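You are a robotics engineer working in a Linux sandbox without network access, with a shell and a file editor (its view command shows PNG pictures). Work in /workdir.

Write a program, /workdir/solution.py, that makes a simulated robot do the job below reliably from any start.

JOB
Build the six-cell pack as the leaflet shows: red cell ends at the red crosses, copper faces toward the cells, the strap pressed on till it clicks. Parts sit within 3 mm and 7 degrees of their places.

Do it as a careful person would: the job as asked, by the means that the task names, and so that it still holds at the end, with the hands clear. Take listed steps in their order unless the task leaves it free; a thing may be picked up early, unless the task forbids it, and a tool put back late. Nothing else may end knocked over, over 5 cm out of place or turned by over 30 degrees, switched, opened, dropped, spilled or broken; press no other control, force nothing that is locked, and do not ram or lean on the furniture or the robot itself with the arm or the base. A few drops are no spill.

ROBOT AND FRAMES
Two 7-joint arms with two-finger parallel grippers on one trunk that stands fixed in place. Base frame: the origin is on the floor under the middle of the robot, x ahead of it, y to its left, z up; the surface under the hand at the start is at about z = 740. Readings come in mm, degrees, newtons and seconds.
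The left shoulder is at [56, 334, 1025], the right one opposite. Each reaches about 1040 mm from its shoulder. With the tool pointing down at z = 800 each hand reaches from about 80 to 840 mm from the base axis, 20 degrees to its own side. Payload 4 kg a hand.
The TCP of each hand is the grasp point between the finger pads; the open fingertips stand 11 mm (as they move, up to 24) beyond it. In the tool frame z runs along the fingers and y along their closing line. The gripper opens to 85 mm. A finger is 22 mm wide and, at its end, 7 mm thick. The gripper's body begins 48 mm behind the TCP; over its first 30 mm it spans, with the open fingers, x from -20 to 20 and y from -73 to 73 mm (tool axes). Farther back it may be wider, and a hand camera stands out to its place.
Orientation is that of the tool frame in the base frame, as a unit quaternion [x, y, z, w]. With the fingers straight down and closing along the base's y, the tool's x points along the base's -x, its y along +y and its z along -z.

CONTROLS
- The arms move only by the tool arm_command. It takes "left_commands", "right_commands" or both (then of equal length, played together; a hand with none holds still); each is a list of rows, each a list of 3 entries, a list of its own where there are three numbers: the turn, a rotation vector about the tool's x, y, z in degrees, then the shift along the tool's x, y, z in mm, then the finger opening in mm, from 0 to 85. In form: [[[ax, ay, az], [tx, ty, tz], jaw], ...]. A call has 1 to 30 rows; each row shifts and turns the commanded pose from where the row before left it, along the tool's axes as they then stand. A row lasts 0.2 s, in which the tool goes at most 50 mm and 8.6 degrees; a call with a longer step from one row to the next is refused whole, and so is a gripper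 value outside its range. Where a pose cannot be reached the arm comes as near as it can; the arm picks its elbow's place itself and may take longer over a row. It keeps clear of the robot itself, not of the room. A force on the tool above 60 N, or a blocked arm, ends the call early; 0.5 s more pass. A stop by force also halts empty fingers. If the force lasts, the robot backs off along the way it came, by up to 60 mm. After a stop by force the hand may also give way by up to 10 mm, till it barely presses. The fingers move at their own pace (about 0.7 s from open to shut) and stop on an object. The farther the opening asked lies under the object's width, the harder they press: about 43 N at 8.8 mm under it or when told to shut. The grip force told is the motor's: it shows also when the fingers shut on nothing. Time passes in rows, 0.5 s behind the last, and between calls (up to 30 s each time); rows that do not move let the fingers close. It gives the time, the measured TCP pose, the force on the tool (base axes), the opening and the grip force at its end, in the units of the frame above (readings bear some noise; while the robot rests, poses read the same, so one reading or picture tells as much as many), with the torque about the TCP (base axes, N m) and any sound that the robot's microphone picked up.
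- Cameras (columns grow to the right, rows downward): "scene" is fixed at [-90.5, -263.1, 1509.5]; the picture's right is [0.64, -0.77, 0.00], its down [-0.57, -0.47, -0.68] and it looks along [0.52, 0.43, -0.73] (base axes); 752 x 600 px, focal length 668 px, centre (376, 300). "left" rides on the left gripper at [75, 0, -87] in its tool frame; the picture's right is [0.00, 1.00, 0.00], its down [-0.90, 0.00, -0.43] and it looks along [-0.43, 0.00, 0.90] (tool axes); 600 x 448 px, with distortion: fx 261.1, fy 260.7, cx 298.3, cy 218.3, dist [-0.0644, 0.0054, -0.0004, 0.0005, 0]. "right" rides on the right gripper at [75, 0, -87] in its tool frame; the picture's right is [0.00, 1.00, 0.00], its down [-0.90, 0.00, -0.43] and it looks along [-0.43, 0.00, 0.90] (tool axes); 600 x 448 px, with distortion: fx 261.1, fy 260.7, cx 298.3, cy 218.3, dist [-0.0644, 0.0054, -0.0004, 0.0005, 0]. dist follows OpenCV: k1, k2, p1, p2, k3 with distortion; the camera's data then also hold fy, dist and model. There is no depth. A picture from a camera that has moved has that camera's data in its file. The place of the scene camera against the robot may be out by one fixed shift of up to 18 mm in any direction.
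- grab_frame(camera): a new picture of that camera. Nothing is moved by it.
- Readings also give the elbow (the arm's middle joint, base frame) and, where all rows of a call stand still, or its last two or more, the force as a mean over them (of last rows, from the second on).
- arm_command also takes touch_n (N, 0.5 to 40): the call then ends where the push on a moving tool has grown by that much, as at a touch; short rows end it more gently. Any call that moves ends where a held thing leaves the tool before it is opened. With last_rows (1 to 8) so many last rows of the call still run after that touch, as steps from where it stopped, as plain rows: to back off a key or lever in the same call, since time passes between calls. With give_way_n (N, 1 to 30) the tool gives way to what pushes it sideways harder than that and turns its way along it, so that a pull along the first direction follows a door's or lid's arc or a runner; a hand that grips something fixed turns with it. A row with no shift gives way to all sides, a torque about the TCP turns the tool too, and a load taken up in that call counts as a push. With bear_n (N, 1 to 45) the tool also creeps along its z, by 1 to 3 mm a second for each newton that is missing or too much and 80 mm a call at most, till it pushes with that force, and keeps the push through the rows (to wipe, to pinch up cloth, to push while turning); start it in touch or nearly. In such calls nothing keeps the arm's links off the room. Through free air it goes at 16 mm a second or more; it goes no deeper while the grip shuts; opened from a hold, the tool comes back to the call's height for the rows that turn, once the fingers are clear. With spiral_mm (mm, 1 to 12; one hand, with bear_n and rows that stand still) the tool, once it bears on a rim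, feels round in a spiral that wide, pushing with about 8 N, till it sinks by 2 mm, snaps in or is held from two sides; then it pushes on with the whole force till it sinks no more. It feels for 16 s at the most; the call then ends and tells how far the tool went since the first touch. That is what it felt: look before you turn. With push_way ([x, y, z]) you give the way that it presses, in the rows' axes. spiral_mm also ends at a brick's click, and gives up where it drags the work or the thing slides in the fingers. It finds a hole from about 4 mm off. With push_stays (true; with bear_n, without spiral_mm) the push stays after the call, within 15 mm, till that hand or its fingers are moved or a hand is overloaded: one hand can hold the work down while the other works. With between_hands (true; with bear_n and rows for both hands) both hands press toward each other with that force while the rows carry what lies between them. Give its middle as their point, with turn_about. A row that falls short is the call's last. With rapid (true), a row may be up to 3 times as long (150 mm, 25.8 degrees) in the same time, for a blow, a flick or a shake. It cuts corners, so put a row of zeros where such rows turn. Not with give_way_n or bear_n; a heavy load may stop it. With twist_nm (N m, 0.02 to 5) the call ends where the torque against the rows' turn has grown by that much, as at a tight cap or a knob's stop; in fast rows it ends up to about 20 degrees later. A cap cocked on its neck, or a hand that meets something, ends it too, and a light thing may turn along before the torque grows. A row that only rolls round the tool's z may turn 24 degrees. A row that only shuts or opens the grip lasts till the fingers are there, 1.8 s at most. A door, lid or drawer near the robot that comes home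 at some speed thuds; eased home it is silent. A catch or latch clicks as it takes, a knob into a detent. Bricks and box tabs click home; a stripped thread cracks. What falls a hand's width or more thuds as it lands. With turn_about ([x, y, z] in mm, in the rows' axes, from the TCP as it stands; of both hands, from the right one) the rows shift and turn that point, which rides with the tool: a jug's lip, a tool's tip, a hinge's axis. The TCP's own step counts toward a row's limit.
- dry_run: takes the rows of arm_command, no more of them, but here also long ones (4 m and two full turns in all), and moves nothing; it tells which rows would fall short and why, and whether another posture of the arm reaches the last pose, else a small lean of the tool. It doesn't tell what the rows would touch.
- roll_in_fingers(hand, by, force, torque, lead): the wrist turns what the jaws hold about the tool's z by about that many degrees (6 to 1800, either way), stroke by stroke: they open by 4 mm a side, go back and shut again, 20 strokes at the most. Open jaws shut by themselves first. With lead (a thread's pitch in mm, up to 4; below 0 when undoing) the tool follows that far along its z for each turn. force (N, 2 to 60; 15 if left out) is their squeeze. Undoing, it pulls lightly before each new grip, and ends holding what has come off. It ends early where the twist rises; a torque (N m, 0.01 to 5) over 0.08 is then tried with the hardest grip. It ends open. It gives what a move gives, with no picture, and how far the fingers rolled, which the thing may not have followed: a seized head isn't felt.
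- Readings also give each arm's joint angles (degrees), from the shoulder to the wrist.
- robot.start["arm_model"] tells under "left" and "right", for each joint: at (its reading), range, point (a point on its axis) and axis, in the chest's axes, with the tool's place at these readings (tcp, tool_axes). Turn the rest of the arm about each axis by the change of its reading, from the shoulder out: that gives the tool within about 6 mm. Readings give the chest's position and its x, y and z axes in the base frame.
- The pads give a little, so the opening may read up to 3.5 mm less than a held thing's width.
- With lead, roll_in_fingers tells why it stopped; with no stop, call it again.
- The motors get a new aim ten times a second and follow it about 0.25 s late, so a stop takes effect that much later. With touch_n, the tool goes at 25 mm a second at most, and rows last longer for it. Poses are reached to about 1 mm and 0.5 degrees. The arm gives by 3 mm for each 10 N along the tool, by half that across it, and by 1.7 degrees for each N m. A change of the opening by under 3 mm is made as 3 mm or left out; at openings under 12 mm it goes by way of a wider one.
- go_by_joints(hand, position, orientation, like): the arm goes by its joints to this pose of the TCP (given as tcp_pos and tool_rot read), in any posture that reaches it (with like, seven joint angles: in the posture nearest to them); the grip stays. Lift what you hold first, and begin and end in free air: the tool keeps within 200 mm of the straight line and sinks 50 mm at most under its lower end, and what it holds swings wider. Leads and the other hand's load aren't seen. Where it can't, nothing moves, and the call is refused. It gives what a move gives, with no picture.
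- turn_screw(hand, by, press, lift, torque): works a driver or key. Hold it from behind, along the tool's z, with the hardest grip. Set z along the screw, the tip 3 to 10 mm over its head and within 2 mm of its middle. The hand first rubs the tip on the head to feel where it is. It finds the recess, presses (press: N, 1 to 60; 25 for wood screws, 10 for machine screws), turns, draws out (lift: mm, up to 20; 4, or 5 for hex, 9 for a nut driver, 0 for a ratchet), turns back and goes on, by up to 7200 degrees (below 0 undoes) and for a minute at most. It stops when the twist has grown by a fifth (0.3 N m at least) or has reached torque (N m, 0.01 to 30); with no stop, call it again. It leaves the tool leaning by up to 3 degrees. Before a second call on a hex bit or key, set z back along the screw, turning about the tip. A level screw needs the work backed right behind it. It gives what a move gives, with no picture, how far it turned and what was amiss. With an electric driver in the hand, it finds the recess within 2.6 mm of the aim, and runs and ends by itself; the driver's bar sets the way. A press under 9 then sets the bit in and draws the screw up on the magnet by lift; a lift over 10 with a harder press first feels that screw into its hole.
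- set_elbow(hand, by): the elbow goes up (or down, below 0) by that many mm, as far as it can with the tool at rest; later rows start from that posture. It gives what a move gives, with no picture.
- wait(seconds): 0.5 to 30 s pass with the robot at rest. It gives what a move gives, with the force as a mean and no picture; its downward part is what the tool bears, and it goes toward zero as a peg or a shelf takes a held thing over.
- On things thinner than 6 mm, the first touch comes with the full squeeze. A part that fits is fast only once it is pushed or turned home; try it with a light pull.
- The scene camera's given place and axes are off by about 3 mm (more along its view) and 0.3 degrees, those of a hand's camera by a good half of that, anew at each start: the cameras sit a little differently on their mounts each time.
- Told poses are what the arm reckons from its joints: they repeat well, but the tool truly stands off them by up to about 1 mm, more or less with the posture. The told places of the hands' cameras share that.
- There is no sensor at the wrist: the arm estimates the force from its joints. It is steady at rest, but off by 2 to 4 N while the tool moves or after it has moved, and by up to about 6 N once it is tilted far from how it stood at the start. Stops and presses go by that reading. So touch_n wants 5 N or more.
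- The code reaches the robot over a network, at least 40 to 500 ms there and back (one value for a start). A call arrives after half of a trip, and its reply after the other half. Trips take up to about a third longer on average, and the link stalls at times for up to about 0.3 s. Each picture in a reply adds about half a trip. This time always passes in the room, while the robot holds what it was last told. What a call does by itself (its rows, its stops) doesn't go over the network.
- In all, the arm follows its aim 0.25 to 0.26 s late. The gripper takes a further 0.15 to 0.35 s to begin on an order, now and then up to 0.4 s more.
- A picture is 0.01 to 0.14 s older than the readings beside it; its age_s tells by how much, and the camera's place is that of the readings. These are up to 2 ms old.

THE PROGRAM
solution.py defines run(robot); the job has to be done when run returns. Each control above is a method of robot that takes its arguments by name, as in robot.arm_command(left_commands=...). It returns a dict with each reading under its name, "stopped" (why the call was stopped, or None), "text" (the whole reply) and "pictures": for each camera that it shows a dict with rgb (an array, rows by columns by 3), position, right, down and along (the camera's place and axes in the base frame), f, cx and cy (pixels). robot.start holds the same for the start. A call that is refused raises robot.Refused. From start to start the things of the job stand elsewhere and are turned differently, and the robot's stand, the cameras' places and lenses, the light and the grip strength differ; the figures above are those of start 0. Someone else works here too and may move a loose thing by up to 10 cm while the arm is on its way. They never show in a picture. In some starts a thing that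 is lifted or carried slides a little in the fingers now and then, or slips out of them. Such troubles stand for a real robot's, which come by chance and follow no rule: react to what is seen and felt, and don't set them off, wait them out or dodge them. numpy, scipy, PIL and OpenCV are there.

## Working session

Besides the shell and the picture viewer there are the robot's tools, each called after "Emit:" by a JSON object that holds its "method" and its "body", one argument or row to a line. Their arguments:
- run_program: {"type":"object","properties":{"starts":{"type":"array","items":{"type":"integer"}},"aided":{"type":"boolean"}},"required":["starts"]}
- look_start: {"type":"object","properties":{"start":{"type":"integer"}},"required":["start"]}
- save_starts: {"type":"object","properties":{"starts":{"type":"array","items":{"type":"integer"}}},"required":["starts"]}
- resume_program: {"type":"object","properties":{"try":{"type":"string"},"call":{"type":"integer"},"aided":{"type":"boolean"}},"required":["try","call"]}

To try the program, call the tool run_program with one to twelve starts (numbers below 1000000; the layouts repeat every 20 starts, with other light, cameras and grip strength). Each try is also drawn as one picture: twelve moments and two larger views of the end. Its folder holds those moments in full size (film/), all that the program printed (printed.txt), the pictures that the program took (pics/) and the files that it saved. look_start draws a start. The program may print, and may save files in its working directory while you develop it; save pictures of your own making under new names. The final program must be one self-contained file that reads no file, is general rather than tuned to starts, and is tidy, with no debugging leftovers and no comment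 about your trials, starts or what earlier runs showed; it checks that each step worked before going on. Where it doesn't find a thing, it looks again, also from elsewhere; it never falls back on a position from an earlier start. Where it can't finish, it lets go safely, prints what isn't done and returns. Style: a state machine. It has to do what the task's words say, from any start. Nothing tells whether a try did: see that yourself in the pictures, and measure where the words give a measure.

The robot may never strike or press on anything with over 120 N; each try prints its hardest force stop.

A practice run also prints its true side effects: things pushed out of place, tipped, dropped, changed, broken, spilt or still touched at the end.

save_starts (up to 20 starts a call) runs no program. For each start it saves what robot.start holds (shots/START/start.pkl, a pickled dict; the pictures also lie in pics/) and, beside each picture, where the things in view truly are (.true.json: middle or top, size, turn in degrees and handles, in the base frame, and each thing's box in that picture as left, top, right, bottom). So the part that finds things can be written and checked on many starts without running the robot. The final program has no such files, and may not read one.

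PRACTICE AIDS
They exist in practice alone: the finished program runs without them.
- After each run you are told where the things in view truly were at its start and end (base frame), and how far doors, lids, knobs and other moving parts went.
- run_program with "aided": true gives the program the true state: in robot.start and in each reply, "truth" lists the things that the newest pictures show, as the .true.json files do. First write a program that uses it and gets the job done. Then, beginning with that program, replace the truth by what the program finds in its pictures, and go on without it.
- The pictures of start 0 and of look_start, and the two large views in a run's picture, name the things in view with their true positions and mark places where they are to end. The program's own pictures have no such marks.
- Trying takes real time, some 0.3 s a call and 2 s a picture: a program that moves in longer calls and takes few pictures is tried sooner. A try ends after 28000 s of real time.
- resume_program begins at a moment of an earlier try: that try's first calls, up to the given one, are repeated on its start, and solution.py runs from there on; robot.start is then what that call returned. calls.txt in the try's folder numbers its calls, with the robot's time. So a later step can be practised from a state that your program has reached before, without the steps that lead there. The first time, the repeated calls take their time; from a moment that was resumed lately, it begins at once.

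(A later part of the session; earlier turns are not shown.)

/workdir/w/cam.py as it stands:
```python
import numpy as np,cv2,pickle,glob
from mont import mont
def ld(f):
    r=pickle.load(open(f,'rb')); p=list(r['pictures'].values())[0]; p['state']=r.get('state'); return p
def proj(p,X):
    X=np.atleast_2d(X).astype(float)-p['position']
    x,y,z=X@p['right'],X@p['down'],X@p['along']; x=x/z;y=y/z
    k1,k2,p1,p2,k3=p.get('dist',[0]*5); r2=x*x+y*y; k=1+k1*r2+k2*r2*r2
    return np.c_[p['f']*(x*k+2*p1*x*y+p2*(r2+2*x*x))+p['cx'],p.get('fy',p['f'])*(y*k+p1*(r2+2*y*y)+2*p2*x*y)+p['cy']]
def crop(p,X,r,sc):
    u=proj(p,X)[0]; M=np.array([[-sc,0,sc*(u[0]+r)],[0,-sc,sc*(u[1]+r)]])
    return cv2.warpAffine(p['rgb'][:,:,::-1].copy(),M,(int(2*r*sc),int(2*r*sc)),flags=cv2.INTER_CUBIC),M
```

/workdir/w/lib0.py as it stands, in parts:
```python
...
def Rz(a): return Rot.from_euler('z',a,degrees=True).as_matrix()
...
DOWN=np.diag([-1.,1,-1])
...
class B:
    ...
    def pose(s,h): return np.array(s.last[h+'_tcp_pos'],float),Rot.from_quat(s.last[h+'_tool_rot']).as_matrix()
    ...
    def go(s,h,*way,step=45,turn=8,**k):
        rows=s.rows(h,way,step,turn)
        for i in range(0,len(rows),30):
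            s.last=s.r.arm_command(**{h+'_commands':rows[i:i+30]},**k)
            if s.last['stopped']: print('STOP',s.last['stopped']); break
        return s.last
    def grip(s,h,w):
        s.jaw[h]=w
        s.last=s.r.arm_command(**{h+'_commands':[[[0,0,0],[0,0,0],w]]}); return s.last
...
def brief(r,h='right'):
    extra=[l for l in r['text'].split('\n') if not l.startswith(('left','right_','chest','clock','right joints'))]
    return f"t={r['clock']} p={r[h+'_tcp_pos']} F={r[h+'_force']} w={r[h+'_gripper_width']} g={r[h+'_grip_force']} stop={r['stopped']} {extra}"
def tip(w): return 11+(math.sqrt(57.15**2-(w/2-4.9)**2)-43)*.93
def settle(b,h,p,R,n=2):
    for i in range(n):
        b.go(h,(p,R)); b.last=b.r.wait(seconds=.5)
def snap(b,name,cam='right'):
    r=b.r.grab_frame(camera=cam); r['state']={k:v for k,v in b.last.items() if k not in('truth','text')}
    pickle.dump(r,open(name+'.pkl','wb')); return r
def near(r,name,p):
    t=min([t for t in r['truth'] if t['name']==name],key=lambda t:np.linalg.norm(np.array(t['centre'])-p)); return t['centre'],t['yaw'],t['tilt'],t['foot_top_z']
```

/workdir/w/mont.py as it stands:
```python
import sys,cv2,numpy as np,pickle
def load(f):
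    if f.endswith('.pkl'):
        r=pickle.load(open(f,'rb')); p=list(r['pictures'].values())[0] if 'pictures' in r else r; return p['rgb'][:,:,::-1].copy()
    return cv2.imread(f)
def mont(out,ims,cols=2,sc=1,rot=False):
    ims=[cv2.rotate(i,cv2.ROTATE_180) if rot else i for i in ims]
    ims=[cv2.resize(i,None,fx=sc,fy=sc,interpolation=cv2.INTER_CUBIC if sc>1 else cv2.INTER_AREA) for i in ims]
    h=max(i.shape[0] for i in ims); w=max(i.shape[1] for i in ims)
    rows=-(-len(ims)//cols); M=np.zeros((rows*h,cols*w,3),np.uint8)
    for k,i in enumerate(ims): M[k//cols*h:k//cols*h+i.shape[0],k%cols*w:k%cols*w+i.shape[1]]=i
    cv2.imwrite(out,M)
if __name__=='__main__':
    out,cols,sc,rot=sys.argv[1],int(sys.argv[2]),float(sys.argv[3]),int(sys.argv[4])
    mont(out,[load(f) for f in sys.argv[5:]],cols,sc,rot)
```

View /workdir/w/m.png

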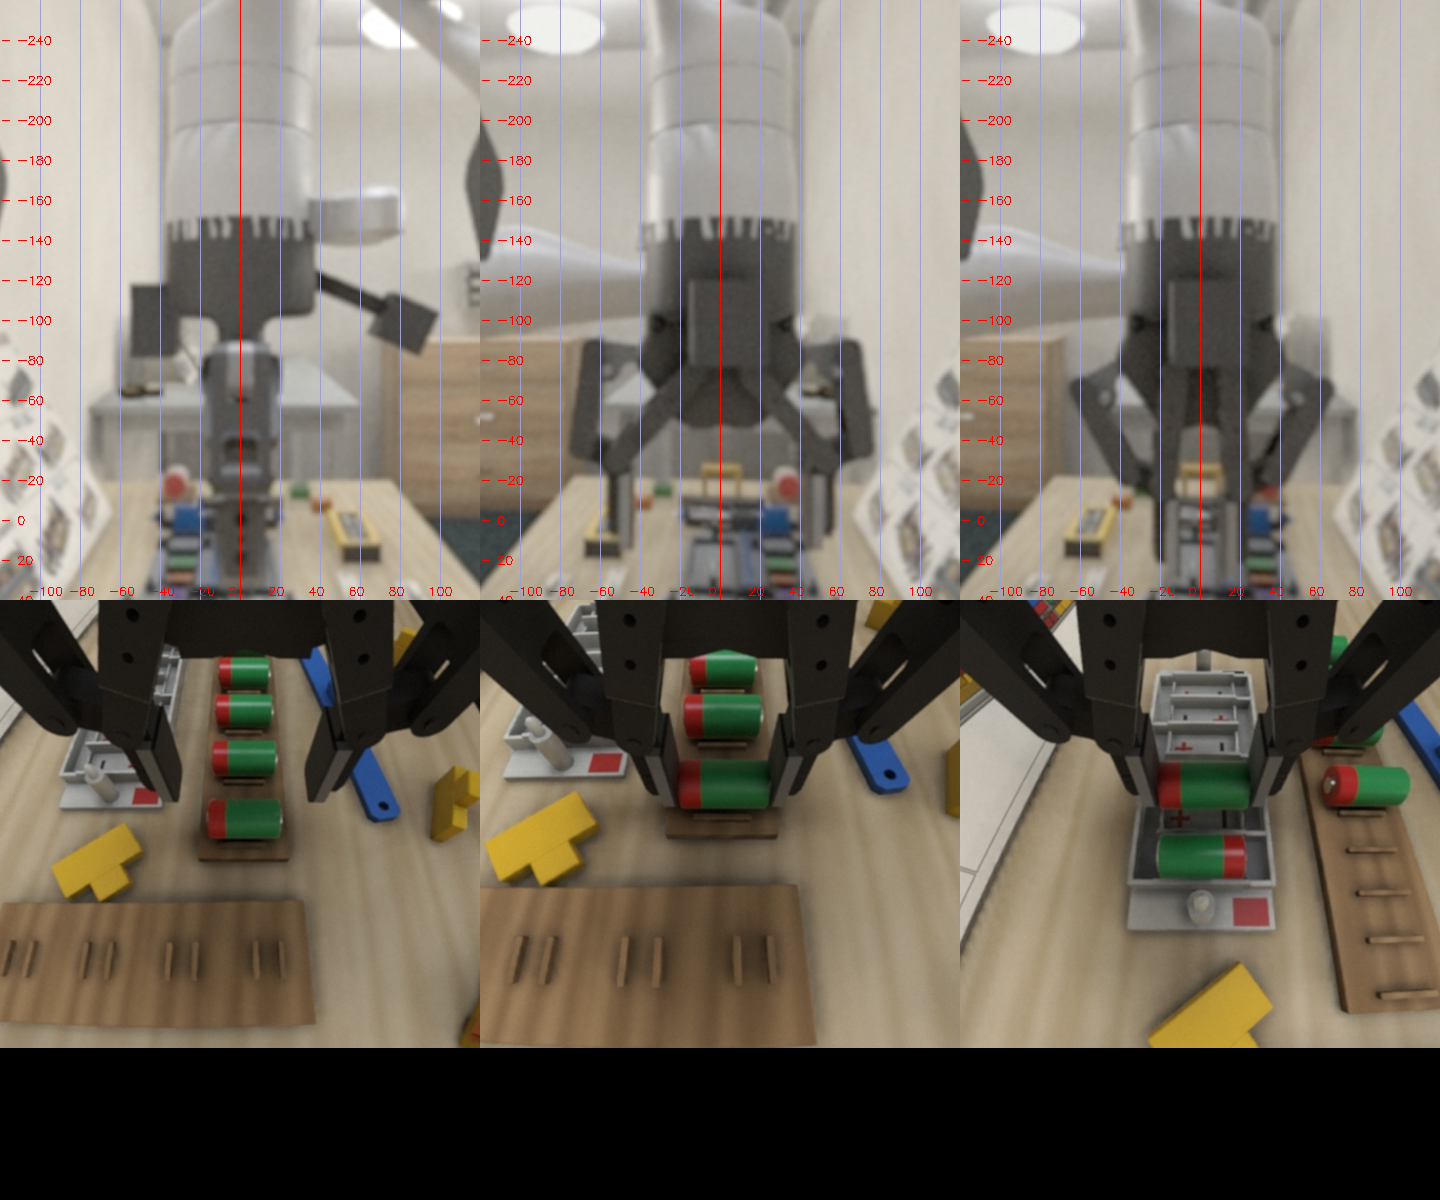

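```bash
cd /workdir; sed -i 's/stop={r\[.stopped.\]} {extra}/stop={str(r["stopped"])[:60]} {[e[:90] for e in extra if e!=r["stopped"]]}/; s/if s.last\[.stopped.\]: print(.STOP.,s.last\[.stopped.\]); break/if s.last["stopped"]: break/' w/lib0.py; cat w/lib0.py > solution.py; cat >> solution.py <<'EOF'
def run(robot):
    b=B(robot); h='right'; b.last=robot.wait(seconds=.5)
    def Y(a): return Rz(a)@DOWN
    cur=[-90.]
    def fly(p,a,w=None):
        p0,_=b.pose(h); n=int(abs(a-cur[0])//80)+1
        way=[([p0[0],p0[1],p[2]],Y(cur[0]))]+[(p0*[1,1,0]+[0,0,p[2]]+(np.array(p)-p0)*[1,1,0]*(i+1)/n,Y(cur[0]+(a-cur[0])*(i+1)/n)) for i in range(n)]
        if w is not None: b.jaw[h]=w
        b.go(h,*way); cur[0]=a
    fly([480,-10,850],0,40)
    for d in ([0,0,0],[0,0,0],[.3,0,0],[.3,0,0],[0,.3,0],[0,0,.3],[0,0,10],[0,0,10],[0,0,-20],[10,0,0],[-10,0,0]):
        r=robot.arm_command(right_commands=[[[0,0,0],d,40]]); a=r['right_tcp_pos']; r=robot.wait(seconds=.5); c=r['right_tcp_pos']; r=robot.wait(seconds=1); b.last=r
        print(d,a,c,r['right_tcp_pos'],r['right_tool_rot'])
    jobs=[('cell link',(267,-73),144,1,0),('cell link',(280,93),68,-1,26.8),('cell link',(292,211),-134,1,53.6),('red terminal',(274,-199),94,-1,67),('black terminal',(235,105),70,-1,-67)]
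    for i,(name,p,yaw,side,y) in enumerate(jobs):
        n=np.array([math.cos(math.radians(yaw+90)),math.sin(math.radians(yaw+90))]); p=list(np.array(p)-n)
        a=(yaw-90*side+310)%360-310; z=740+26+23.8
        fly(p+[845],a,40); settle(b,h,p+[820],Y(a),1); snap(b,'pre%d'%i)
        b.go(h,(p+[z],Y(a)),step=10); settle(b,h,p+[z],Y(a),1)
        print(name,'grip',brief(b.grip(h,0))); snap(b,'grip%d'%i)
        q=[512+28.9*side,-10+y]
        fly(q+[845],0); settle(b,h,q+[815],Y(0),2); snap(b,'hov%d'%i); print(' hover',brief(b.last))
        r=b.go(h,(q+[z+5-4],Y(0)),step=2,touch_n=8); print(' down',brief(r))
        print(' open',brief(b.grip(h,30)))
        b.go(h,(q+[840],Y(0)))
        r=snap(b,'done%d'%i); print(near(r,name,q+[765]))
    p=[340,0]; a=9; z=740+7+tip(50)
    fly(p+[845],a,66); settle(b,h,p+[800],Y(a),1); snap(b,'pres')
    b.go(h,(p+[z],Y(a)),step=10); settle(b,h,p+[z],Y(a),1)
    print('strap grip',brief(b.grip(h,0))); snap(b,'grips')
    q=[512,-10]
    fly(q+[830],0); settle(b,h,q+[z+44],Y(0),2); snap(b,'hovs'); print(' hover',brief(b.last))
    r=b.go(h,(q+[z+22],Y(0)),step=2,touch_n=8); print(' down',brief(r)); snap(b,'downs')
    for f in (10,20,30,40):
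        r=robot.arm_command(right_commands=[[[0,0,0],[0,0,0],0]]*8,bear_n=f); b.last=r; print(f,brief(r))
    print(' open',brief(b.grip(h,60)))
    b.go(h,(q+[850],Y(0)))
    r=snap(b,'dones'); print(near(r,'cell strap',q+[765]))
EOF
```

```text
(no output)
```

Emit:
{"method": "resume_program", "body": {
  "try": "005_start0",
  "call": 131,
  "aided": true
}}

```text
start 0: the program ran to its end; ended at 437 s after 158 calls; force stops 0; side effects: none; picture: runs/006_start0/film.png
truly, at the start (base frame, mm): green cell middle [420.0, 109.0, 759.0], turned -90.0 degrees; green cell middle [420.0, 63.0, 759.0], turned -90.0 degrees; green cell middle [420.0, 17.0, 759.0], turned -90.0 degrees; green cell middle [419.0, -29.0, 759.0], turned -90.0 degrees; green cell middle [419.0, -75.0, 759.0], turned -90.0 degrees; green cell middle [419.0, -118.0, 759.0], turned -90.0 degrees; cell link middle [292.0, 211.0, 758.0], turned -134.0 degrees; cell link middle [504.0, 136.0, 745.0], turned 37.0 degrees; cell link middle [280.0, 93.0, 758.0], turned 68.0 degrees; cell link middle [649.0, 251.0, 758.0], turned 158.0 degrees; cell link middle [267.0, -73.0, 758.0], turned 144.0 degrees; red terminal middle [274.0, -199.0, 759.0], turned 94.0 degrees; black terminal middle [235.0, 105.0, 759.0], turned 70.0 degrees; cell strap middle [340.0, 0.0, 749.0], turned -81.0 degrees; tall blue damper stay middle [550.0, 291.0, 774.0], turned -90.0 degrees; short red damper stay middle [550.0, 347.0, 767.0], turned -90.0 degrees
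truly, at the end (base frame, mm): green cell middle [513.0, 58.0, 756.0], turned 90.0 degrees; green cell middle [513.0, 31.0, 756.0], turned -90.0 degrees; green cell middle [513.0, 4.0, 756.0], turned 90.0 degrees; green cell middle [513.0, -23.0, 756.0], turned -90.0 degrees; green cell middle [513.0, -49.0, 756.0], turned 90.0 degrees; green cell middle [514.0, -76.0, 756.0], turned -90.0 degrees; cell link middle [540.0, 45.0, 763.0], turned 91.0 degrees; cell link middle [504.0, 136.0, 745.0], turned 37.0 degrees; cell link middle [485.0, 18.0, 763.0], turned -90.0 degrees; cell link middle [649.0, 251.0, 758.0], turned 158.0 degrees; cell link middle [541.0, -9.0, 763.0], turned 90.0 degrees; red terminal middle [485.0, 58.0, 764.0], turned -90.0 degrees; black terminal middle [485.0, -76.0, 764.0], turned -89.0 degrees; cell strap middle [513.0, -9.0, 778.0], turned -90.0 degrees; cell cradle middle [513.0, -9.0, 759.0], turned -90.0 degrees; cell board middle [419.0, -4.0, 746.0], turned -90.0 degrees
ne []
 hover t=314.5 p=[483.2, 16.8, 815.6] F=[-1.2, 0.2, 1.4] w=20.0 g=42.3 stop=None []
 down t=318.1 p=[483.3, 17.5, 795.2] F=[-1.0, 1.1, 3.3] w=20.0 g=42.8 stop=stopped in row 13 (right hand): the force on the tool change []
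 open t=319.1 p=[483.3, 17.5, 795.1] F=[-1.1, 1.3, 2.8] w=29.5 g=0.1 stop=None []
([484.0, 18.0, 763.0], -91.0, 0, [745.0, 781.0])
cell link grip t=334.2 p=[291.8, 211.8, 790.0] F=[-0.6, 0.8, 0.3] w=20.0 g=42.6 stop=None []
 hover t=345.9 p=[540.9, 43.0, 814.7] F=[-0.3, 2.0, -2.2] w=20.0 g=42.8 stop=None []
 down t=348.4 p=[540.7, 43.5, 803.1] F=[-2.6, -0.3, 0.1] w=20.0 g=42.3 stop=stopped in row 8 (right hand): the force on the tool changed []
 open t=349.6 p=[540.8, 43.6, 803.2] F=[-2.1, -0.3, 0.1] w=29.5 g=0.2 stop=None []
([540.0, 44.0, 763.0], 90.0, 0, [745.0, 781.0])
red terminal grip t=363.1 p=[275.7, -198.8, 790.3] F=[-1.8, 0.3, -0.1] w=14.0 g=43.4 stop=None []
 hover t=373.1 p=[483.1, 56.7, 815.2] F=[-1.2, 2.8, -1.1] w=14.0 g=43.0 stop=None []
 down t=375.8 p=[483.0, 57.6, 803.0] F=[-0.5, 0.5, 0.5] w=14.0 g=42.3 stop=stopped in row 10 (right hand): the force on the tool change []
 open t=377.0 p=[483.0, 57.5, 802.9] F=[-0.5, 0.7, 0.4] w=29.5 g=0.0 stop=None []
([485.0, 57.0, 764.0], -91.0, 0, [745.0, 783.0])
black terminal grip t=390.9 p=[235.1, 104.4, 790.1] F=[-0.6, 2.4, 0.0] w=14.0 g=43.3 stop=None []
 hover t=401.3 p=[483.0, -77.5, 815.0] F=[0.1, 2.5, -0.8] w=14.0 g=43.0 stop=None []
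 down t=405.0 p=[483.3, -77.0, 795.0] F=[0.1, 0.2, -0.6] w=14.0 g=43.0 stop=stopped in row 13 (right hand): the force on the tool change []
 open t=406.2 p=[483.3, -77.0, 795.0] F=[0.1, 0.3, -0.9] w=29.5 g=0.0 stop=None []
([484.0, -77.0, 764.0], -90.0, 0, [745.0, 783.0])
strap grip t=416.4 p=[340.1, -0.4, 767.8] F=[-2.5, 1.0, 2.3] w=52.0 g=42.4 stop=None []
 hover t=422.3 p=[512.4, -10.2, 811.6] F=[-0.7, 0.9, -1.7] w=52.0 g=42.2 stop=None []
 down t=425.1 p=[512.8, -9.7, 797.7] F=[-1.5, 2.4, 2.4] w=52.0 g=42.1 stop=stopped in row 10 (right hand): the force on the tool change []
10 t=427.6 p=[512.8, -9.4, 797.6] F=[-1.7, 2.4, 9.5] w=52.0 g=42.2 stop=None []
20 t=429.9 p=[513.0, -9.4, 797.3] F=[-4.5, 0.2, 19.5] w=52.0 g=41.9 stop=None []
30 t=432.1 p=[513.1, -9.2, 796.0] F=[-8.0, -3.1, 29.5] w=52.0 g=42.8 stop=None ['heard: snap']
40 t=434.2 p=[513.6, -8.8, 795.9] F=[-9.6, -4.5, 39.2] w=52.0 g=42.6 stop=None []
 open t=436.3 p=[512.9, -9.3, 796.0] F=[-1.4, 1.4, 0.2] w=60.8 g=0.0 stop=None []
([513.0, -9.0, 778.0], -90.0, 0, [768.0, 787.0])
```

```bash
cd /workdir; R=runs/006_start0; cut -c1-150 $R/printed.txt | head -17; cd w; python3 -c "
from cam import *
R='../runs/006_start0/'
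ims=[cv2.rotate(ld(R+n+'.pkl')['rgb'][:,:,::-1].copy(),cv2.ROTATE_180)[50:330,60:540] for n in ('pre0','grip0','hov0','hov1','hov2','done2','grip4','hov4','done4','hovs','downs','dones')]
mont('m.png',ims,3,1.15)
"
```

```text
[0, 0, 0] [480.0, -10.2, 850.8] [480.0, -10.2, 851.0] [480.1, -10.2, 850.9] [-0.001, 1.0, 0.003, 0.002]
[0, 0, 0] [480.1, -10.2, 850.9] [480.1, -10.2, 850.9] [480.0, -10.2, 850.9] [-0.001, 1.0, 0.003, 0.002]
[0.3, 0, 0] [480.1, -10.2, 850.9] [480.1, -10.2, 850.9] [480.0, -10.2, 850.9] [-0.001, 1.0, 0.003, 0.002]
[0.3, 0, 0] [480.1, -10.2, 850.9] [480.0, -10.2, 850.9] [478.4, -10.1, 850.8] [-0.001, 1.0, 0.003, 0.002]
[0, 0.3, 0] [479.2, -10.5, 850.8] [479.2, -10.5, 850.8] [479.2, -10.5, 850.8] [-0.001, 1.0, 0.003, 0.002]
[0, 0, 0.3] [479.2, -10.5, 850.8] [479.2, -10.5, 850.8] [479.2, -10.5, 850.8] [-0.001, 1.0, 0.003, 0.002]
[0, 0, 10] [479.6, -9.9, 840.7] [479.3, -10.0, 840.0] [479.3, -10.0, 840.1] [-0.001, 1.0, 0.003, 0.002]
[0, 0, 10] [479.1, -9.7, 830.5] [479.2, -9.6, 830.4] [479.2, -9.6, 830.4] [-0.001, 1.0, 0.003, 0.002]
[0, 0, -20] [479.5, -9.8, 849.8] [479.5, -9.8, 849.8] [479.5, -9.8, 849.8] [-0.001, 1.0, 0.003, 0.002]
[10, 0, 0] [469.0, -10.0, 850.0] [469.3, -10.1, 850.2] [469.3, -10.1, 850.2] [-0.001, 1.0, 0.004, 0.002]
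[-10, 0, 0] [478.6, -9.8, 849.6] [478.5, -9.7, 850.0] [478.5, -9.7, 849.9] [-0.001, 1.0, 0.004, 0.002]
cell link grip t=272.4 p=[267.1, -71.7, 790.0] F=[0.2, 2.8, 1.8] w=20.0 g=42.7 stop=None []
 hover t=286.1 p=[540.7, -9.4, 815.0] F=[-1.0, 1.6, 1.0] w=20.0 g=42.8 stop=None []
 down t=288.9 p=[540.7, -9.5, 803.2] F=[-0.6, -0.4, 1.3] w=20.0 g=42.8 stop=stopped in row 10 (right hand): the force on the tool change []
 open t=290.1 p=[540.7, -9.5, 803.2] F=[-0.2, 0.1, 1.1] w=29.5 g=0.0 stop=None []
([540.0, -10.0, 763.0], 90.0, 0, [745.0, 781.0])
cell link grip t=304.1 p=[280.9, 92.9, 789.8] F=[0.4, 3.1, 0.3] w=20.0 g=43.0 stop=None []
```

View /workdir/w/m.png

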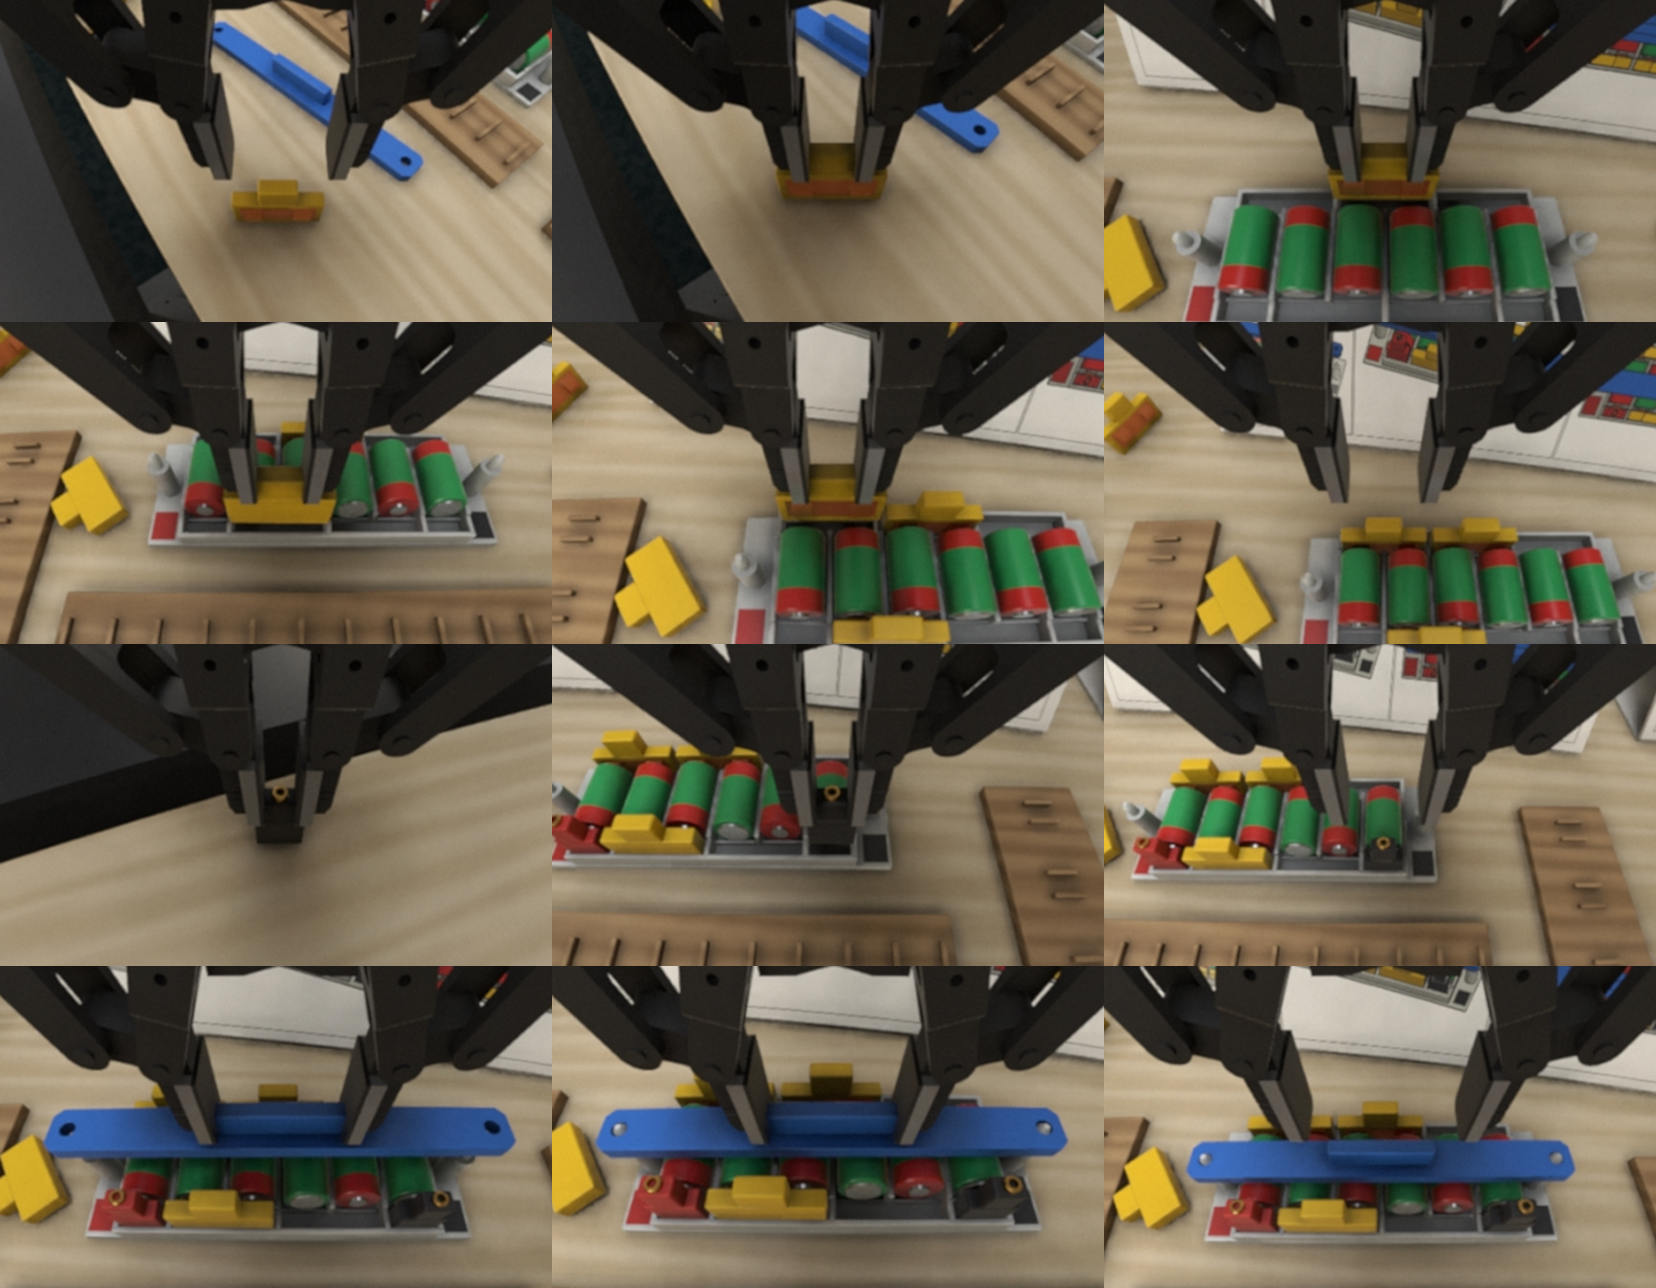

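```bash
cd /workdir/w
python3 -c "
from cam import *
import json
ims=[]
for s in range(20):
    st=pickle.load(open(f'../shots/{s}/start.pkl','rb'))
    out=[]
    for c in ('right','left'):
        p=st['pictures'][c]; im=p['rgb'][:250].reshape(-1,3).astype(float)
        hsv=cv2.cvtColor(p['rgb'][:250],cv2.COLOR_RGB2HSV).reshape(-1,3)
        t=im[(hsv[:,1]>40)&(hsv[:,1]<125)&(hsv[:,2]>110)]; m=np.median(t,0)
        w=im[(hsv[:,1]<45)&(hsv[:,2]>120)]; w=np.median(w,0) if len(w) else m
        out.append(f'{m} {m[1]/m[0]:.2f} {m[2]/m[0]:.2f} | {w[1]/w[0]:.2f} {w[2]/w[0]:.2f} f={p[\"f\"]} k={p[\"dist\"][0]}')
    print(s,*out)
    ims.append(st['pictures']['right' if s%2 else 'left']['rgb'][:300,:,::-1].copy())
mont('m.png',ims,4,.7,1)
"
```

```text
0 [150. 135. 109.] 0.90 0.73 | 0.98 0.91 f=261.1 k=-0.0644 [142. 127. 102.] 0.89 0.72 | 0.97 0.90 f=261.1 k=-0.0644
1 [144. 134. 107.] 0.93 0.74 | 1.00 0.94 f=261.1 k=-0.0644 [162. 145. 116.] 0.90 0.72 | 0.97 0.90 f=261.1 k=-0.0644
2 [142. 131. 108.] 0.92 0.76 | 1.00 0.99 f=261.1 k=-0.0644 [198. 176. 146.] 0.89 0.74 | 0.97 0.94 f=261.1 k=-0.0644
3 [144. 126.  95.] 0.88 0.66 | 0.95 0.86 f=261.1 k=-0.0644 [171. 151. 114.] 0.88 0.67 | 0.96 0.86 f=261.1 k=-0.0644
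4 [149. 134. 106.] 0.90 0.71 | 0.99 0.95 f=261.1 k=-0.0644 [151. 136. 108.] 0.90 0.72 | 0.97 0.90 f=261.1 k=-0.0644
5 [157. 143. 109.] 0.91 0.69 | 1.01 0.94 f=261.1 k=-0.0644 [167. 153. 120.] 0.92 0.72 | 0.99 0.93 f=261.1 k=-0.0644
6 [188. 173. 144.] 0.92 0.77 | 0.99 0.96 f=261.1 k=-0.0644 [161. 138. 109.] 0.86 0.68 | 0.94 0.87 f=261.1 k=-0.0644
7 [163. 142. 107.] 0.87 0.66 | 0.96 0.87 f=261.1 k=-0.0644 [164. 146. 110.] 0.89 0.67 | 0.97 0.88 f=261.1 k=-0.0644
8 [153. 136. 111.] 0.89 0.73 | 0.96 0.92 f=261.1 k=-0.0644 [169. 155. 133.] 0.92 0.79 | 0.95 0.86 f=261.1 k=-0.0644
9 [152. 132.  98.] 0.87 0.64 | 0.96 0.87 f=261.1 k=-0.0644 [159. 142. 106.] 0.89 0.67 | 0.97 0.87 f=261.1 k=-0.0644
10 [169. 146. 112.] 0.86 0.66 | 0.95 0.88 f=261.1 k=-0.0644 [181.  160.  123.5] 0.88 0.68 | 0.96 0.89 f=261.1 k=-0.0644
11 [198. 178. 140.] 0.90 0.71 | 0.98 0.90 f=261.1 k=-0.0644 [206. 179. 141.] 0.87 0.68 | 0.95 0.87 f=261.1 k=-0.0644
12 [194. 166. 132.] 0.86 0.68 | 0.94 0.90 f=261.1 k=-0.0644 [227. 199. 158.] 0.88 0.70 | 0.97 0.90 f=261.1 k=-0.0644
13 [144. 131. 106.] 0.91 0.74 | 0.99 0.95 f=261.1 k=-0.0644 [164. 145. 119.] 0.88 0.73 | 0.99 0.97 f=261.1 k=-0.0644
14 [154. 138. 110.] 0.90 0.71 | 0.98 0.93 f=261.1 k=-0.0644 [184. 157. 128.] 0.85 0.70 | 0.93 0.90 f=261.1 k=-0.0644
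15 [152. 135. 102.] 0.89 0.67 | 0.97 0.89 f=261.1 k=-0.0644 [165. 142. 106.] 0.86 0.64 | 0.94 0.84 f=261.1 k=-0.0644
16 [166. 135. 101.] 0.81 0.61 | 0.91 0.85 f=261.1 k=-0.0644 [178. 150. 115.] 0.84 0.65 | 0.93 0.86 f=261.1 k=-0.0644
17 [178. 153. 118.] 0.86 0.66 | 0.95 0.89 f=261.1 k=-0.0644 [173. 156. 126.] 0.90 0.73 | 0.99 0.94 f=261.1 k=-0.0644
18 [160. 144. 114.] 0.90 0.71 | 0.99 0.95 f=261.1 k=-0.0644 [160. 151. 123.] 0.94 0.77 | 1.01 0.93 f=261.1 k=-0.0644
19 [142. 134. 114.] 0.94 0.80 | 0.97 0.87 f=261.1 k=-0.0644 [173. 160. 134.] 0.92 0.77 | 0.98 0.93 f=261.1 k=-0.0644
```

View /workdir/w/m.png

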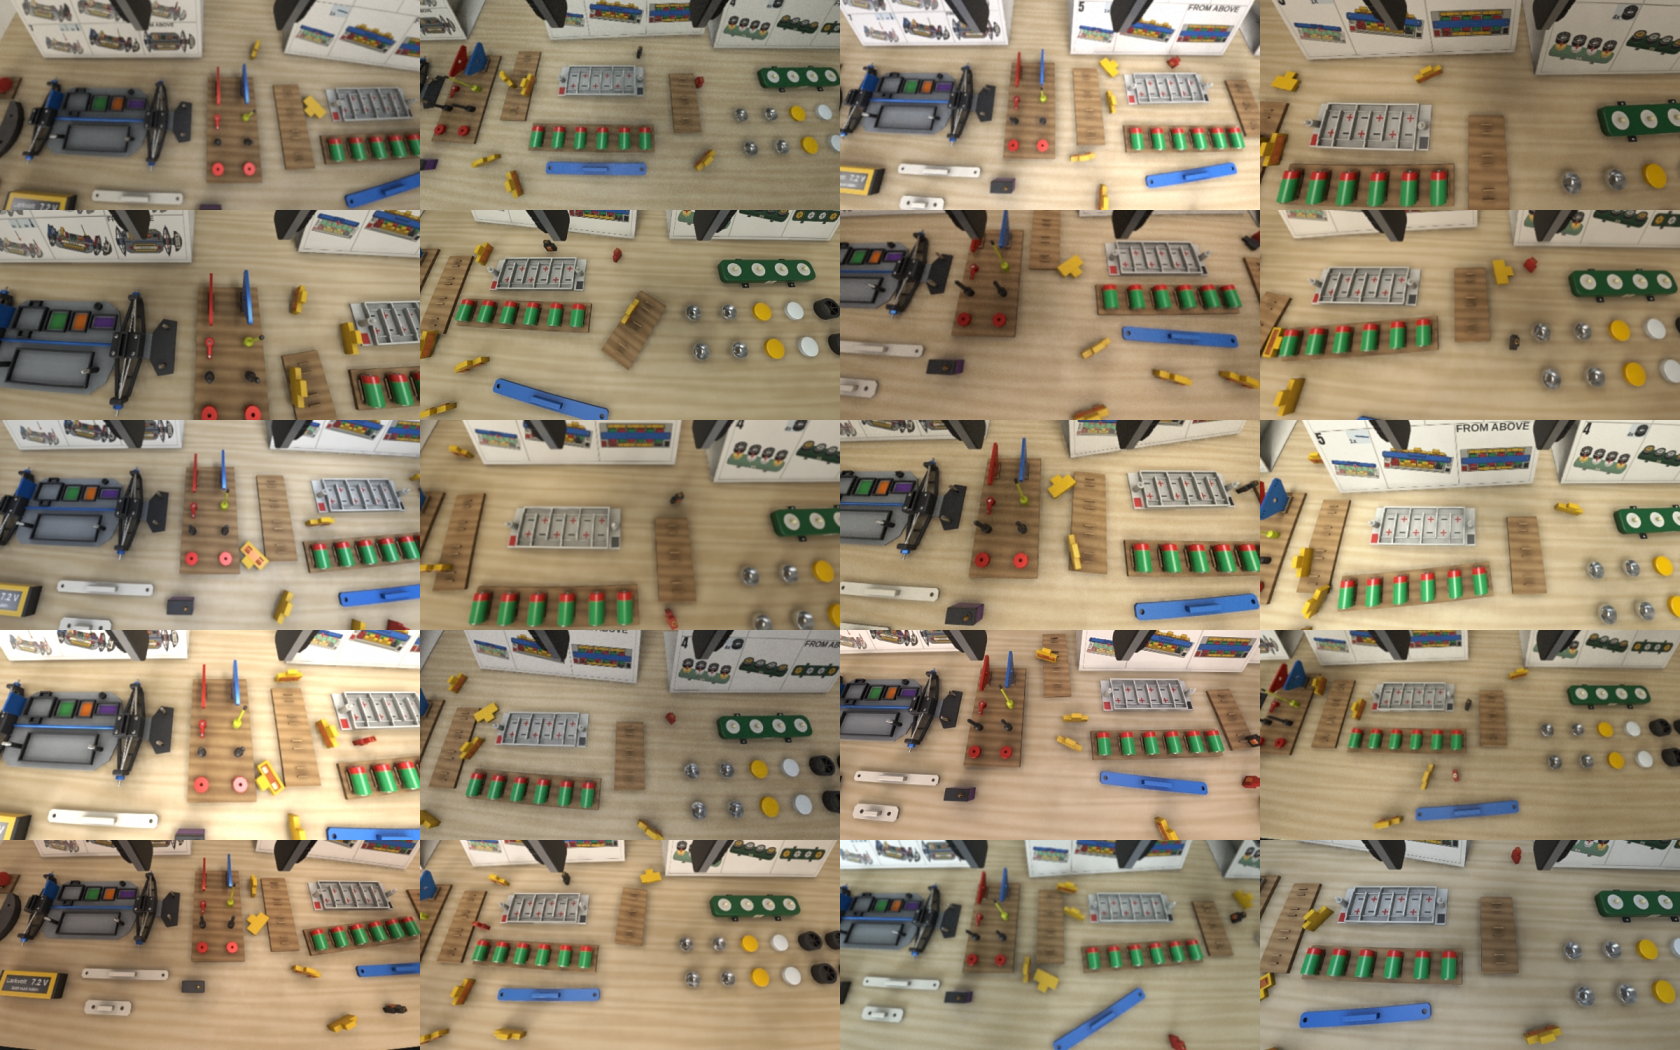

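```bash
mkdir -p /workdir/src; cd /workdir/src; cat > a_geom.py <<'EOF'
"""Builds the six-cell pack: cells, links, terminals, strap.

Lengths are in mm, angles in degrees, poses are 4 x 4 matrices in the base frame.
"""
import itertools
import math
from dataclasses import dataclass

import cv2
import numpy as np
from scipy import ndimage
from scipy.optimize import least_squares
from scipy.spatial import ConvexHull, cKDTree
from scipy.spatial.transform import Rotation

TABLE_Z = 740.0
BOARD_HEIGHT = 8.0
BENCH = (170.0, 790.0, -500.0, 500.0)      # x and y range in which parts are looked for


# ---------------------------------------------------------------- poses

def shift(x=0.0, y=0.0, z=0.0):
    pose = np.eye(4)
    pose[:3, 3] = x, y, z
    return pose


def turn(x=0.0, y=0.0, z=0.0):
    """The pose of a rotation vector."""
    pose = np.eye(4)
    pose[:3, :3] = cv2.Rodrigues(np.radians([float(x), float(y), float(z)]))[0]
    return pose


def inverse(pose):
    back = np.eye(4)
    back[:3, :3] = pose[:3, :3].T
    back[:3, 3] = -pose[:3, 3] @ pose[:3, :3]
    return back


def carry(pose, points):
    return np.asarray(points, float) @ pose[:3, :3].T + pose[:3, 3]


def rotation_vector(pose):
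    return np.degrees(Rotation.from_matrix(pose[:3, :3]).as_rotvec())


def nudge(step):
    """The pose of a shift (first three numbers) and a turn (last three)."""
    return shift(*step[:3]) @ turn(*step[3:])


def heading(vector):
    return math.degrees(math.atan2(vector[1], vector[0]))


def wrap(angle):
    return (angle + 180.0) % 360.0 - 180.0


def unit(vectors):
    vectors = np.asarray(vectors, float)
    return vectors / np.maximum(np.linalg.norm(vectors, axis=-1, keepdims=True), 1e-9)


def angle_between(a, b):
    return math.degrees(math.acos(np.clip(np.dot(a, b), -1.0, 1.0)))


def fingers_down(x, y, z, yaw=0.0):
    """A tool pose; at yaw 0 the jaws close along y and the camera is on the robot's side."""
    return shift(x, y, z) @ turn(z=yaw) @ np.diag([-1.0, 1.0, -1.0, 1.0])


def at_height(pose, z):
    return shift(z=z - pose[2, 3]) @ pose


EOF
cat > d_arm.py <<'EOF'
# ---------------------------------------------------------------- arms

class Trouble(Exception):
    """A step did not work; the state machine looks again and goes on from what it sees."""


class PartLost(Trouble):
    """The held part has left the fingers."""


class Arm:
    """One arm: where it can go with its elbow up, and straight moves of its tool."""

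    ROW_MM, ROW_DEGREES, ROWS_PER_CALL = 45.0, 8.0, 30
    ROLL_LIMIT = 170.0

    def __init__(self, robot, readings, name):
        self.robot, self.readings, self.name = robot, readings, name
        model = robot.start["arm_model"][name]
        joints = np.array(model["point"], float)
        self.shoulder = robot.start["chest position"] + joints[1] @ np.array(robot.start["chest axes"])
        self.upper = np.linalg.norm(joints[3] - joints[1])
        self.fore = np.linalg.norm(joints[5] - joints[3])
        self.hand = np.linalg.norm(model["tcp"] - joints[5])
        self.mirror = np.sign(model["axis"][0][2])
        self.side = np.sign(self.shoulder[1])
        self.jaw = OPEN
        self.camera = Camera()

    def reading(self, name):
        return self.readings[f"{self.name}_{name}"]

    @property
    def pose(self):
        pose = shift(*self.reading("tcp_pos"))
        pose[:3, :3] = Rotation.from_quat(self.reading("tool_rot")).as_matrix()
        return pose

    @property
    def width(self):
        return self.reading("gripper_width")

    def posture(self, pose):
        """(elbow place, wrist roll) for a tool pose, or None where it is not well in reach."""
        axis = pose[:3, 2]
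        wrist = pose[:3, 3] - self.hand * axis
        span = wrist - self.shoulder
        reach, level = np.linalg.norm(span), math.hypot(span[0], span[1])
        if not 262.0 < reach < self.upper + self.fore - 14.0 or level < 190.0 or span[0] < 60.0:
            return None
        rise = math.atan2(span[2], level) + math.acos(
            (self.upper ** 2 + reach ** 2 - self.fore ** 2) / (2 * self.upper * reach))
        outward = np.array([span[0] / level, span[1] / level, 0.0])
        elbow = self.shoulder + self.upper * (math.cos(rise) * outward + [0, 0, math.sin(rise)])
        forearm = unit(wrist - elbow)
        hinge = unit(np.cross(forearm, axis))
        swivel = angle_between(hinge, [-outward[1], outward[0], 0.0])
        if not 22.0 < angle_between(forearm, axis) < 110.0 or swivel > 115.0:
            return None
        return elbow, math.degrees(math.atan2(-hinge @ pose[:3, 0], -hinge @ pose[:3, 1]))

    def reaches(self, pose):
        posture = self.posture(pose)
        return posture is not None and abs(posture[1]) < self.ROLL_LIMIT

    def line(self, start, goal, turns=0, step=ROW_MM):
        """Poses on the straight way to goal, with so many more whole turns about the vertical."""
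        change = goal[:3, :3] @ start[:3, :3].T
        yaw = math.degrees(math.atan2(change[1, 0] - change[0, 1], change[0, 0] + change[1, 1])) + 360 * turns
        lean = rotation_vector(inverse(start) @ turn(z=-yaw) @ goal)
        way = goal[:3, 3] - start[:3, 3]
        count = max(1, math.ceil(np.linalg.norm(way) / step),
                    math.ceil((abs(yaw) + np.linalg.norm(lean)) / self.ROW_DEGREES))
        poses = []
        for share in np.arange(1, count + 1) / count:
            pose = turn(z=share * yaw) @ start @ turn(*(share * lean))
            pose[:3, 3] = start[:3, 3] + share * way
            poses.append(pose)
        return poses

    def can_follow(self, start, poses, roll=None):
        """Whether the arm stays in reach and its wrist ends unwound; roll is the wrist's at start."""
        first = self.posture(start)
        if roll is None:
            if first is None:
                return False
            roll = first[1]
        limit = max(self.ROLL_LIMIT + 4.0, abs(roll + wrap(first[1] - roll)) + 6.0 if first else 0.0)
        for pose in poses:
            posture = self.posture(pose)
            if posture is None:
                return False
            roll += wrap(posture[1] - roll)
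            if abs(roll) > limit:
                return False
        return abs(roll) < self.ROLL_LIMIT + 4.0

    @property
    def roll(self):
        return -self.mirror * self.reading("joint angles")[6]

    def note(self, reply):
        self.readings.update(reply)
        return reply["stopped"]

    def send(self, rows, **options):
        stopped = self.note(self.robot.arm_command(**{f"{self.name}_commands": rows}, **options))
        if stopped and self.jaw == 0 and self.width < 3.0:
            raise PartLost(stopped)
        return stopped

    def follow(self, poses, rest=0, **options):
        """Runs through the poses, then stands for some rows; gives the reason of a stop, if any."""
        rows, last = [], self.pose
        for pose in poses:
            step = inverse(last) @ pose
            rows.append([rotation_vector(step).tolist(), step[:3, 3].tolist(), self.jaw])
            last = pose
        rows += [[[0, 0, 0], [0, 0, 0], self.jaw]] * rest
        for first in range(0, len(rows), self.ROWS_PER_CALL):
            stopped = self.send(rows[first:first + self.ROWS_PER_CALL], **options)
            if stopped:
                return stopped
        return None

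    def move(self, goal, step=ROW_MM, rest=1, **options):
        return self.follow(self.line(self.pose, goal, step=step), rest, **options)

    def set_jaw(self, width):
        self.jaw = float(width)
        self.follow([], rest=1)

    def raise_elbow(self):
        posture = self.posture(self.pose)
        if posture is not None and np.linalg.norm(posture[0] - self.reading("elbow")) > 130.0:
            lack = posture[0][2] - self.reading("elbow")[2]
            try:
                self.note(self.robot.set_elbow(hand=self.name, by=float(max(lack, 20.0))))
            except self.robot.Refused:
                pass

    def look(self):
        """A picture from the hand's camera, with the arm at rest."""
        self.note(self.robot.wait(seconds=0.5))
        picture = self.robot.grab_frame(camera=self.name)["pictures"][self.name]
        return View(self.camera, picture, self.pose, self.width)


EOF
cat > ../w/collect.py <<'EOF'
import pickle
OPEN=85.
class Camera: pass
def View(cam,pic,pose,w): return dict(pic=pic,pose=pose,w=w)
def run(robot):
    rd=dict(robot.start); arms={n:Arm(robot,rd,n) for n in ('left','right')}
    truth={}; data=[]
    def learn(r):
        for t in r.get('truth',[]): truth[(t['name'],tuple(t['centre']))]=t
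    learn(rd)
    def go(a,goal):
        for k in (0,1,-1):
            z=max(a.pose[2,3],goal[2,3])
            s=a.pose; s1=at_height(s,z); g1=at_height(goal,z)
            path=a.line(s,s1)+a.line(s1,g1,k)+a.line(g1,goal)
            if a.can_follow(s,path,a.roll):
                st=a.follow(path,1)
                err=np.linalg.norm(a.pose[:3,3]-goal[:3,3])
                if st or err>3: print('!!',st,err,a.reading('joint angles'))
                e0=np.array(a.reading('elbow')); a.raise_elbow()
                if np.linalg.norm(e0-a.reading('elbow'))>5: print('elbow',e0,a.reading('elbow'),a.reading('joint angles'))
                return True
        print('no path',a.name,goal[:3,3],a.roll,a.posture(a.pose),a.posture(goal)); return False
    def see(a,goal,tag):
        if go(a,goal):
            v=a.look(); v.update(tag=tag,hand=a.name,q=a.reading('joint angles'),roll=(a.roll,a.posture(a.pose))); data.append(v)
            learn(robot.wait(seconds=.5))
    def park(a): go(a,fingers_down(330,a.side*520,1060,-a.side*0))
    park(arms['left'])
    done=set()
    for n in ('right','left'):
        a=arms[n]; s=a.side
        for x,y in ((530,320),(530,130),(530,-40),(340,-40),(340,130),(350,320)):
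            see(a,fingers_down(x,s*y,980,s*(20 if y>200 else 0)),'survey')
        cells=np.array([t['centre'] for t in truth.values() if t['name']=='green cell'])
        cr=[t for t in truth.values() if t['name']=='cell cradle']
        c=cr[0]['centre'] if cr else cells.mean(0)+[80,0,0]
        C=shift(c[0],c[1],740)
        for x,y,z,yaw,lean in ((25,-45,95,0,0),(25,45,95,0,0),(-15,0,85,0,25),(0,30,100,90,0),(0,-30,100,-90,0),(0,0,100,s*90,25)):
            g=C@shift(x,y,z)@turn(z=yaw)@turn(y=-lean)@fingers_down(0,0,0)
            if a.reaches(g): see(a,g,'calib')
        for k,t in list(truth.items()):
            if t['name'] in('cell link','red terminal','black terminal','cell strap') and k not in done and (s*t['centre'][1]>0 or n=='left'):
                done.add(k); x,y,_=t['centre']
                for dx,dy in ((-20,-90),(30,90)) if x<600 else ((-60,-50),(-40,50)):
                    for yaw in (0,s*30,s*60):
                        g=shift(x,y,885)@turn(z=yaw)@fingers_down(dx,dy,0)
                        if a.reaches(g): see(a,g,k); break
        park(a)
    pickle.dump(dict(data=data,truth=list(truth.values())),open('data.pkl','wb'))
EOF
cd ..; cat src/a_geom.py src/d_arm.py w/collect.py > solution.py
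```

```text
(no output)
```

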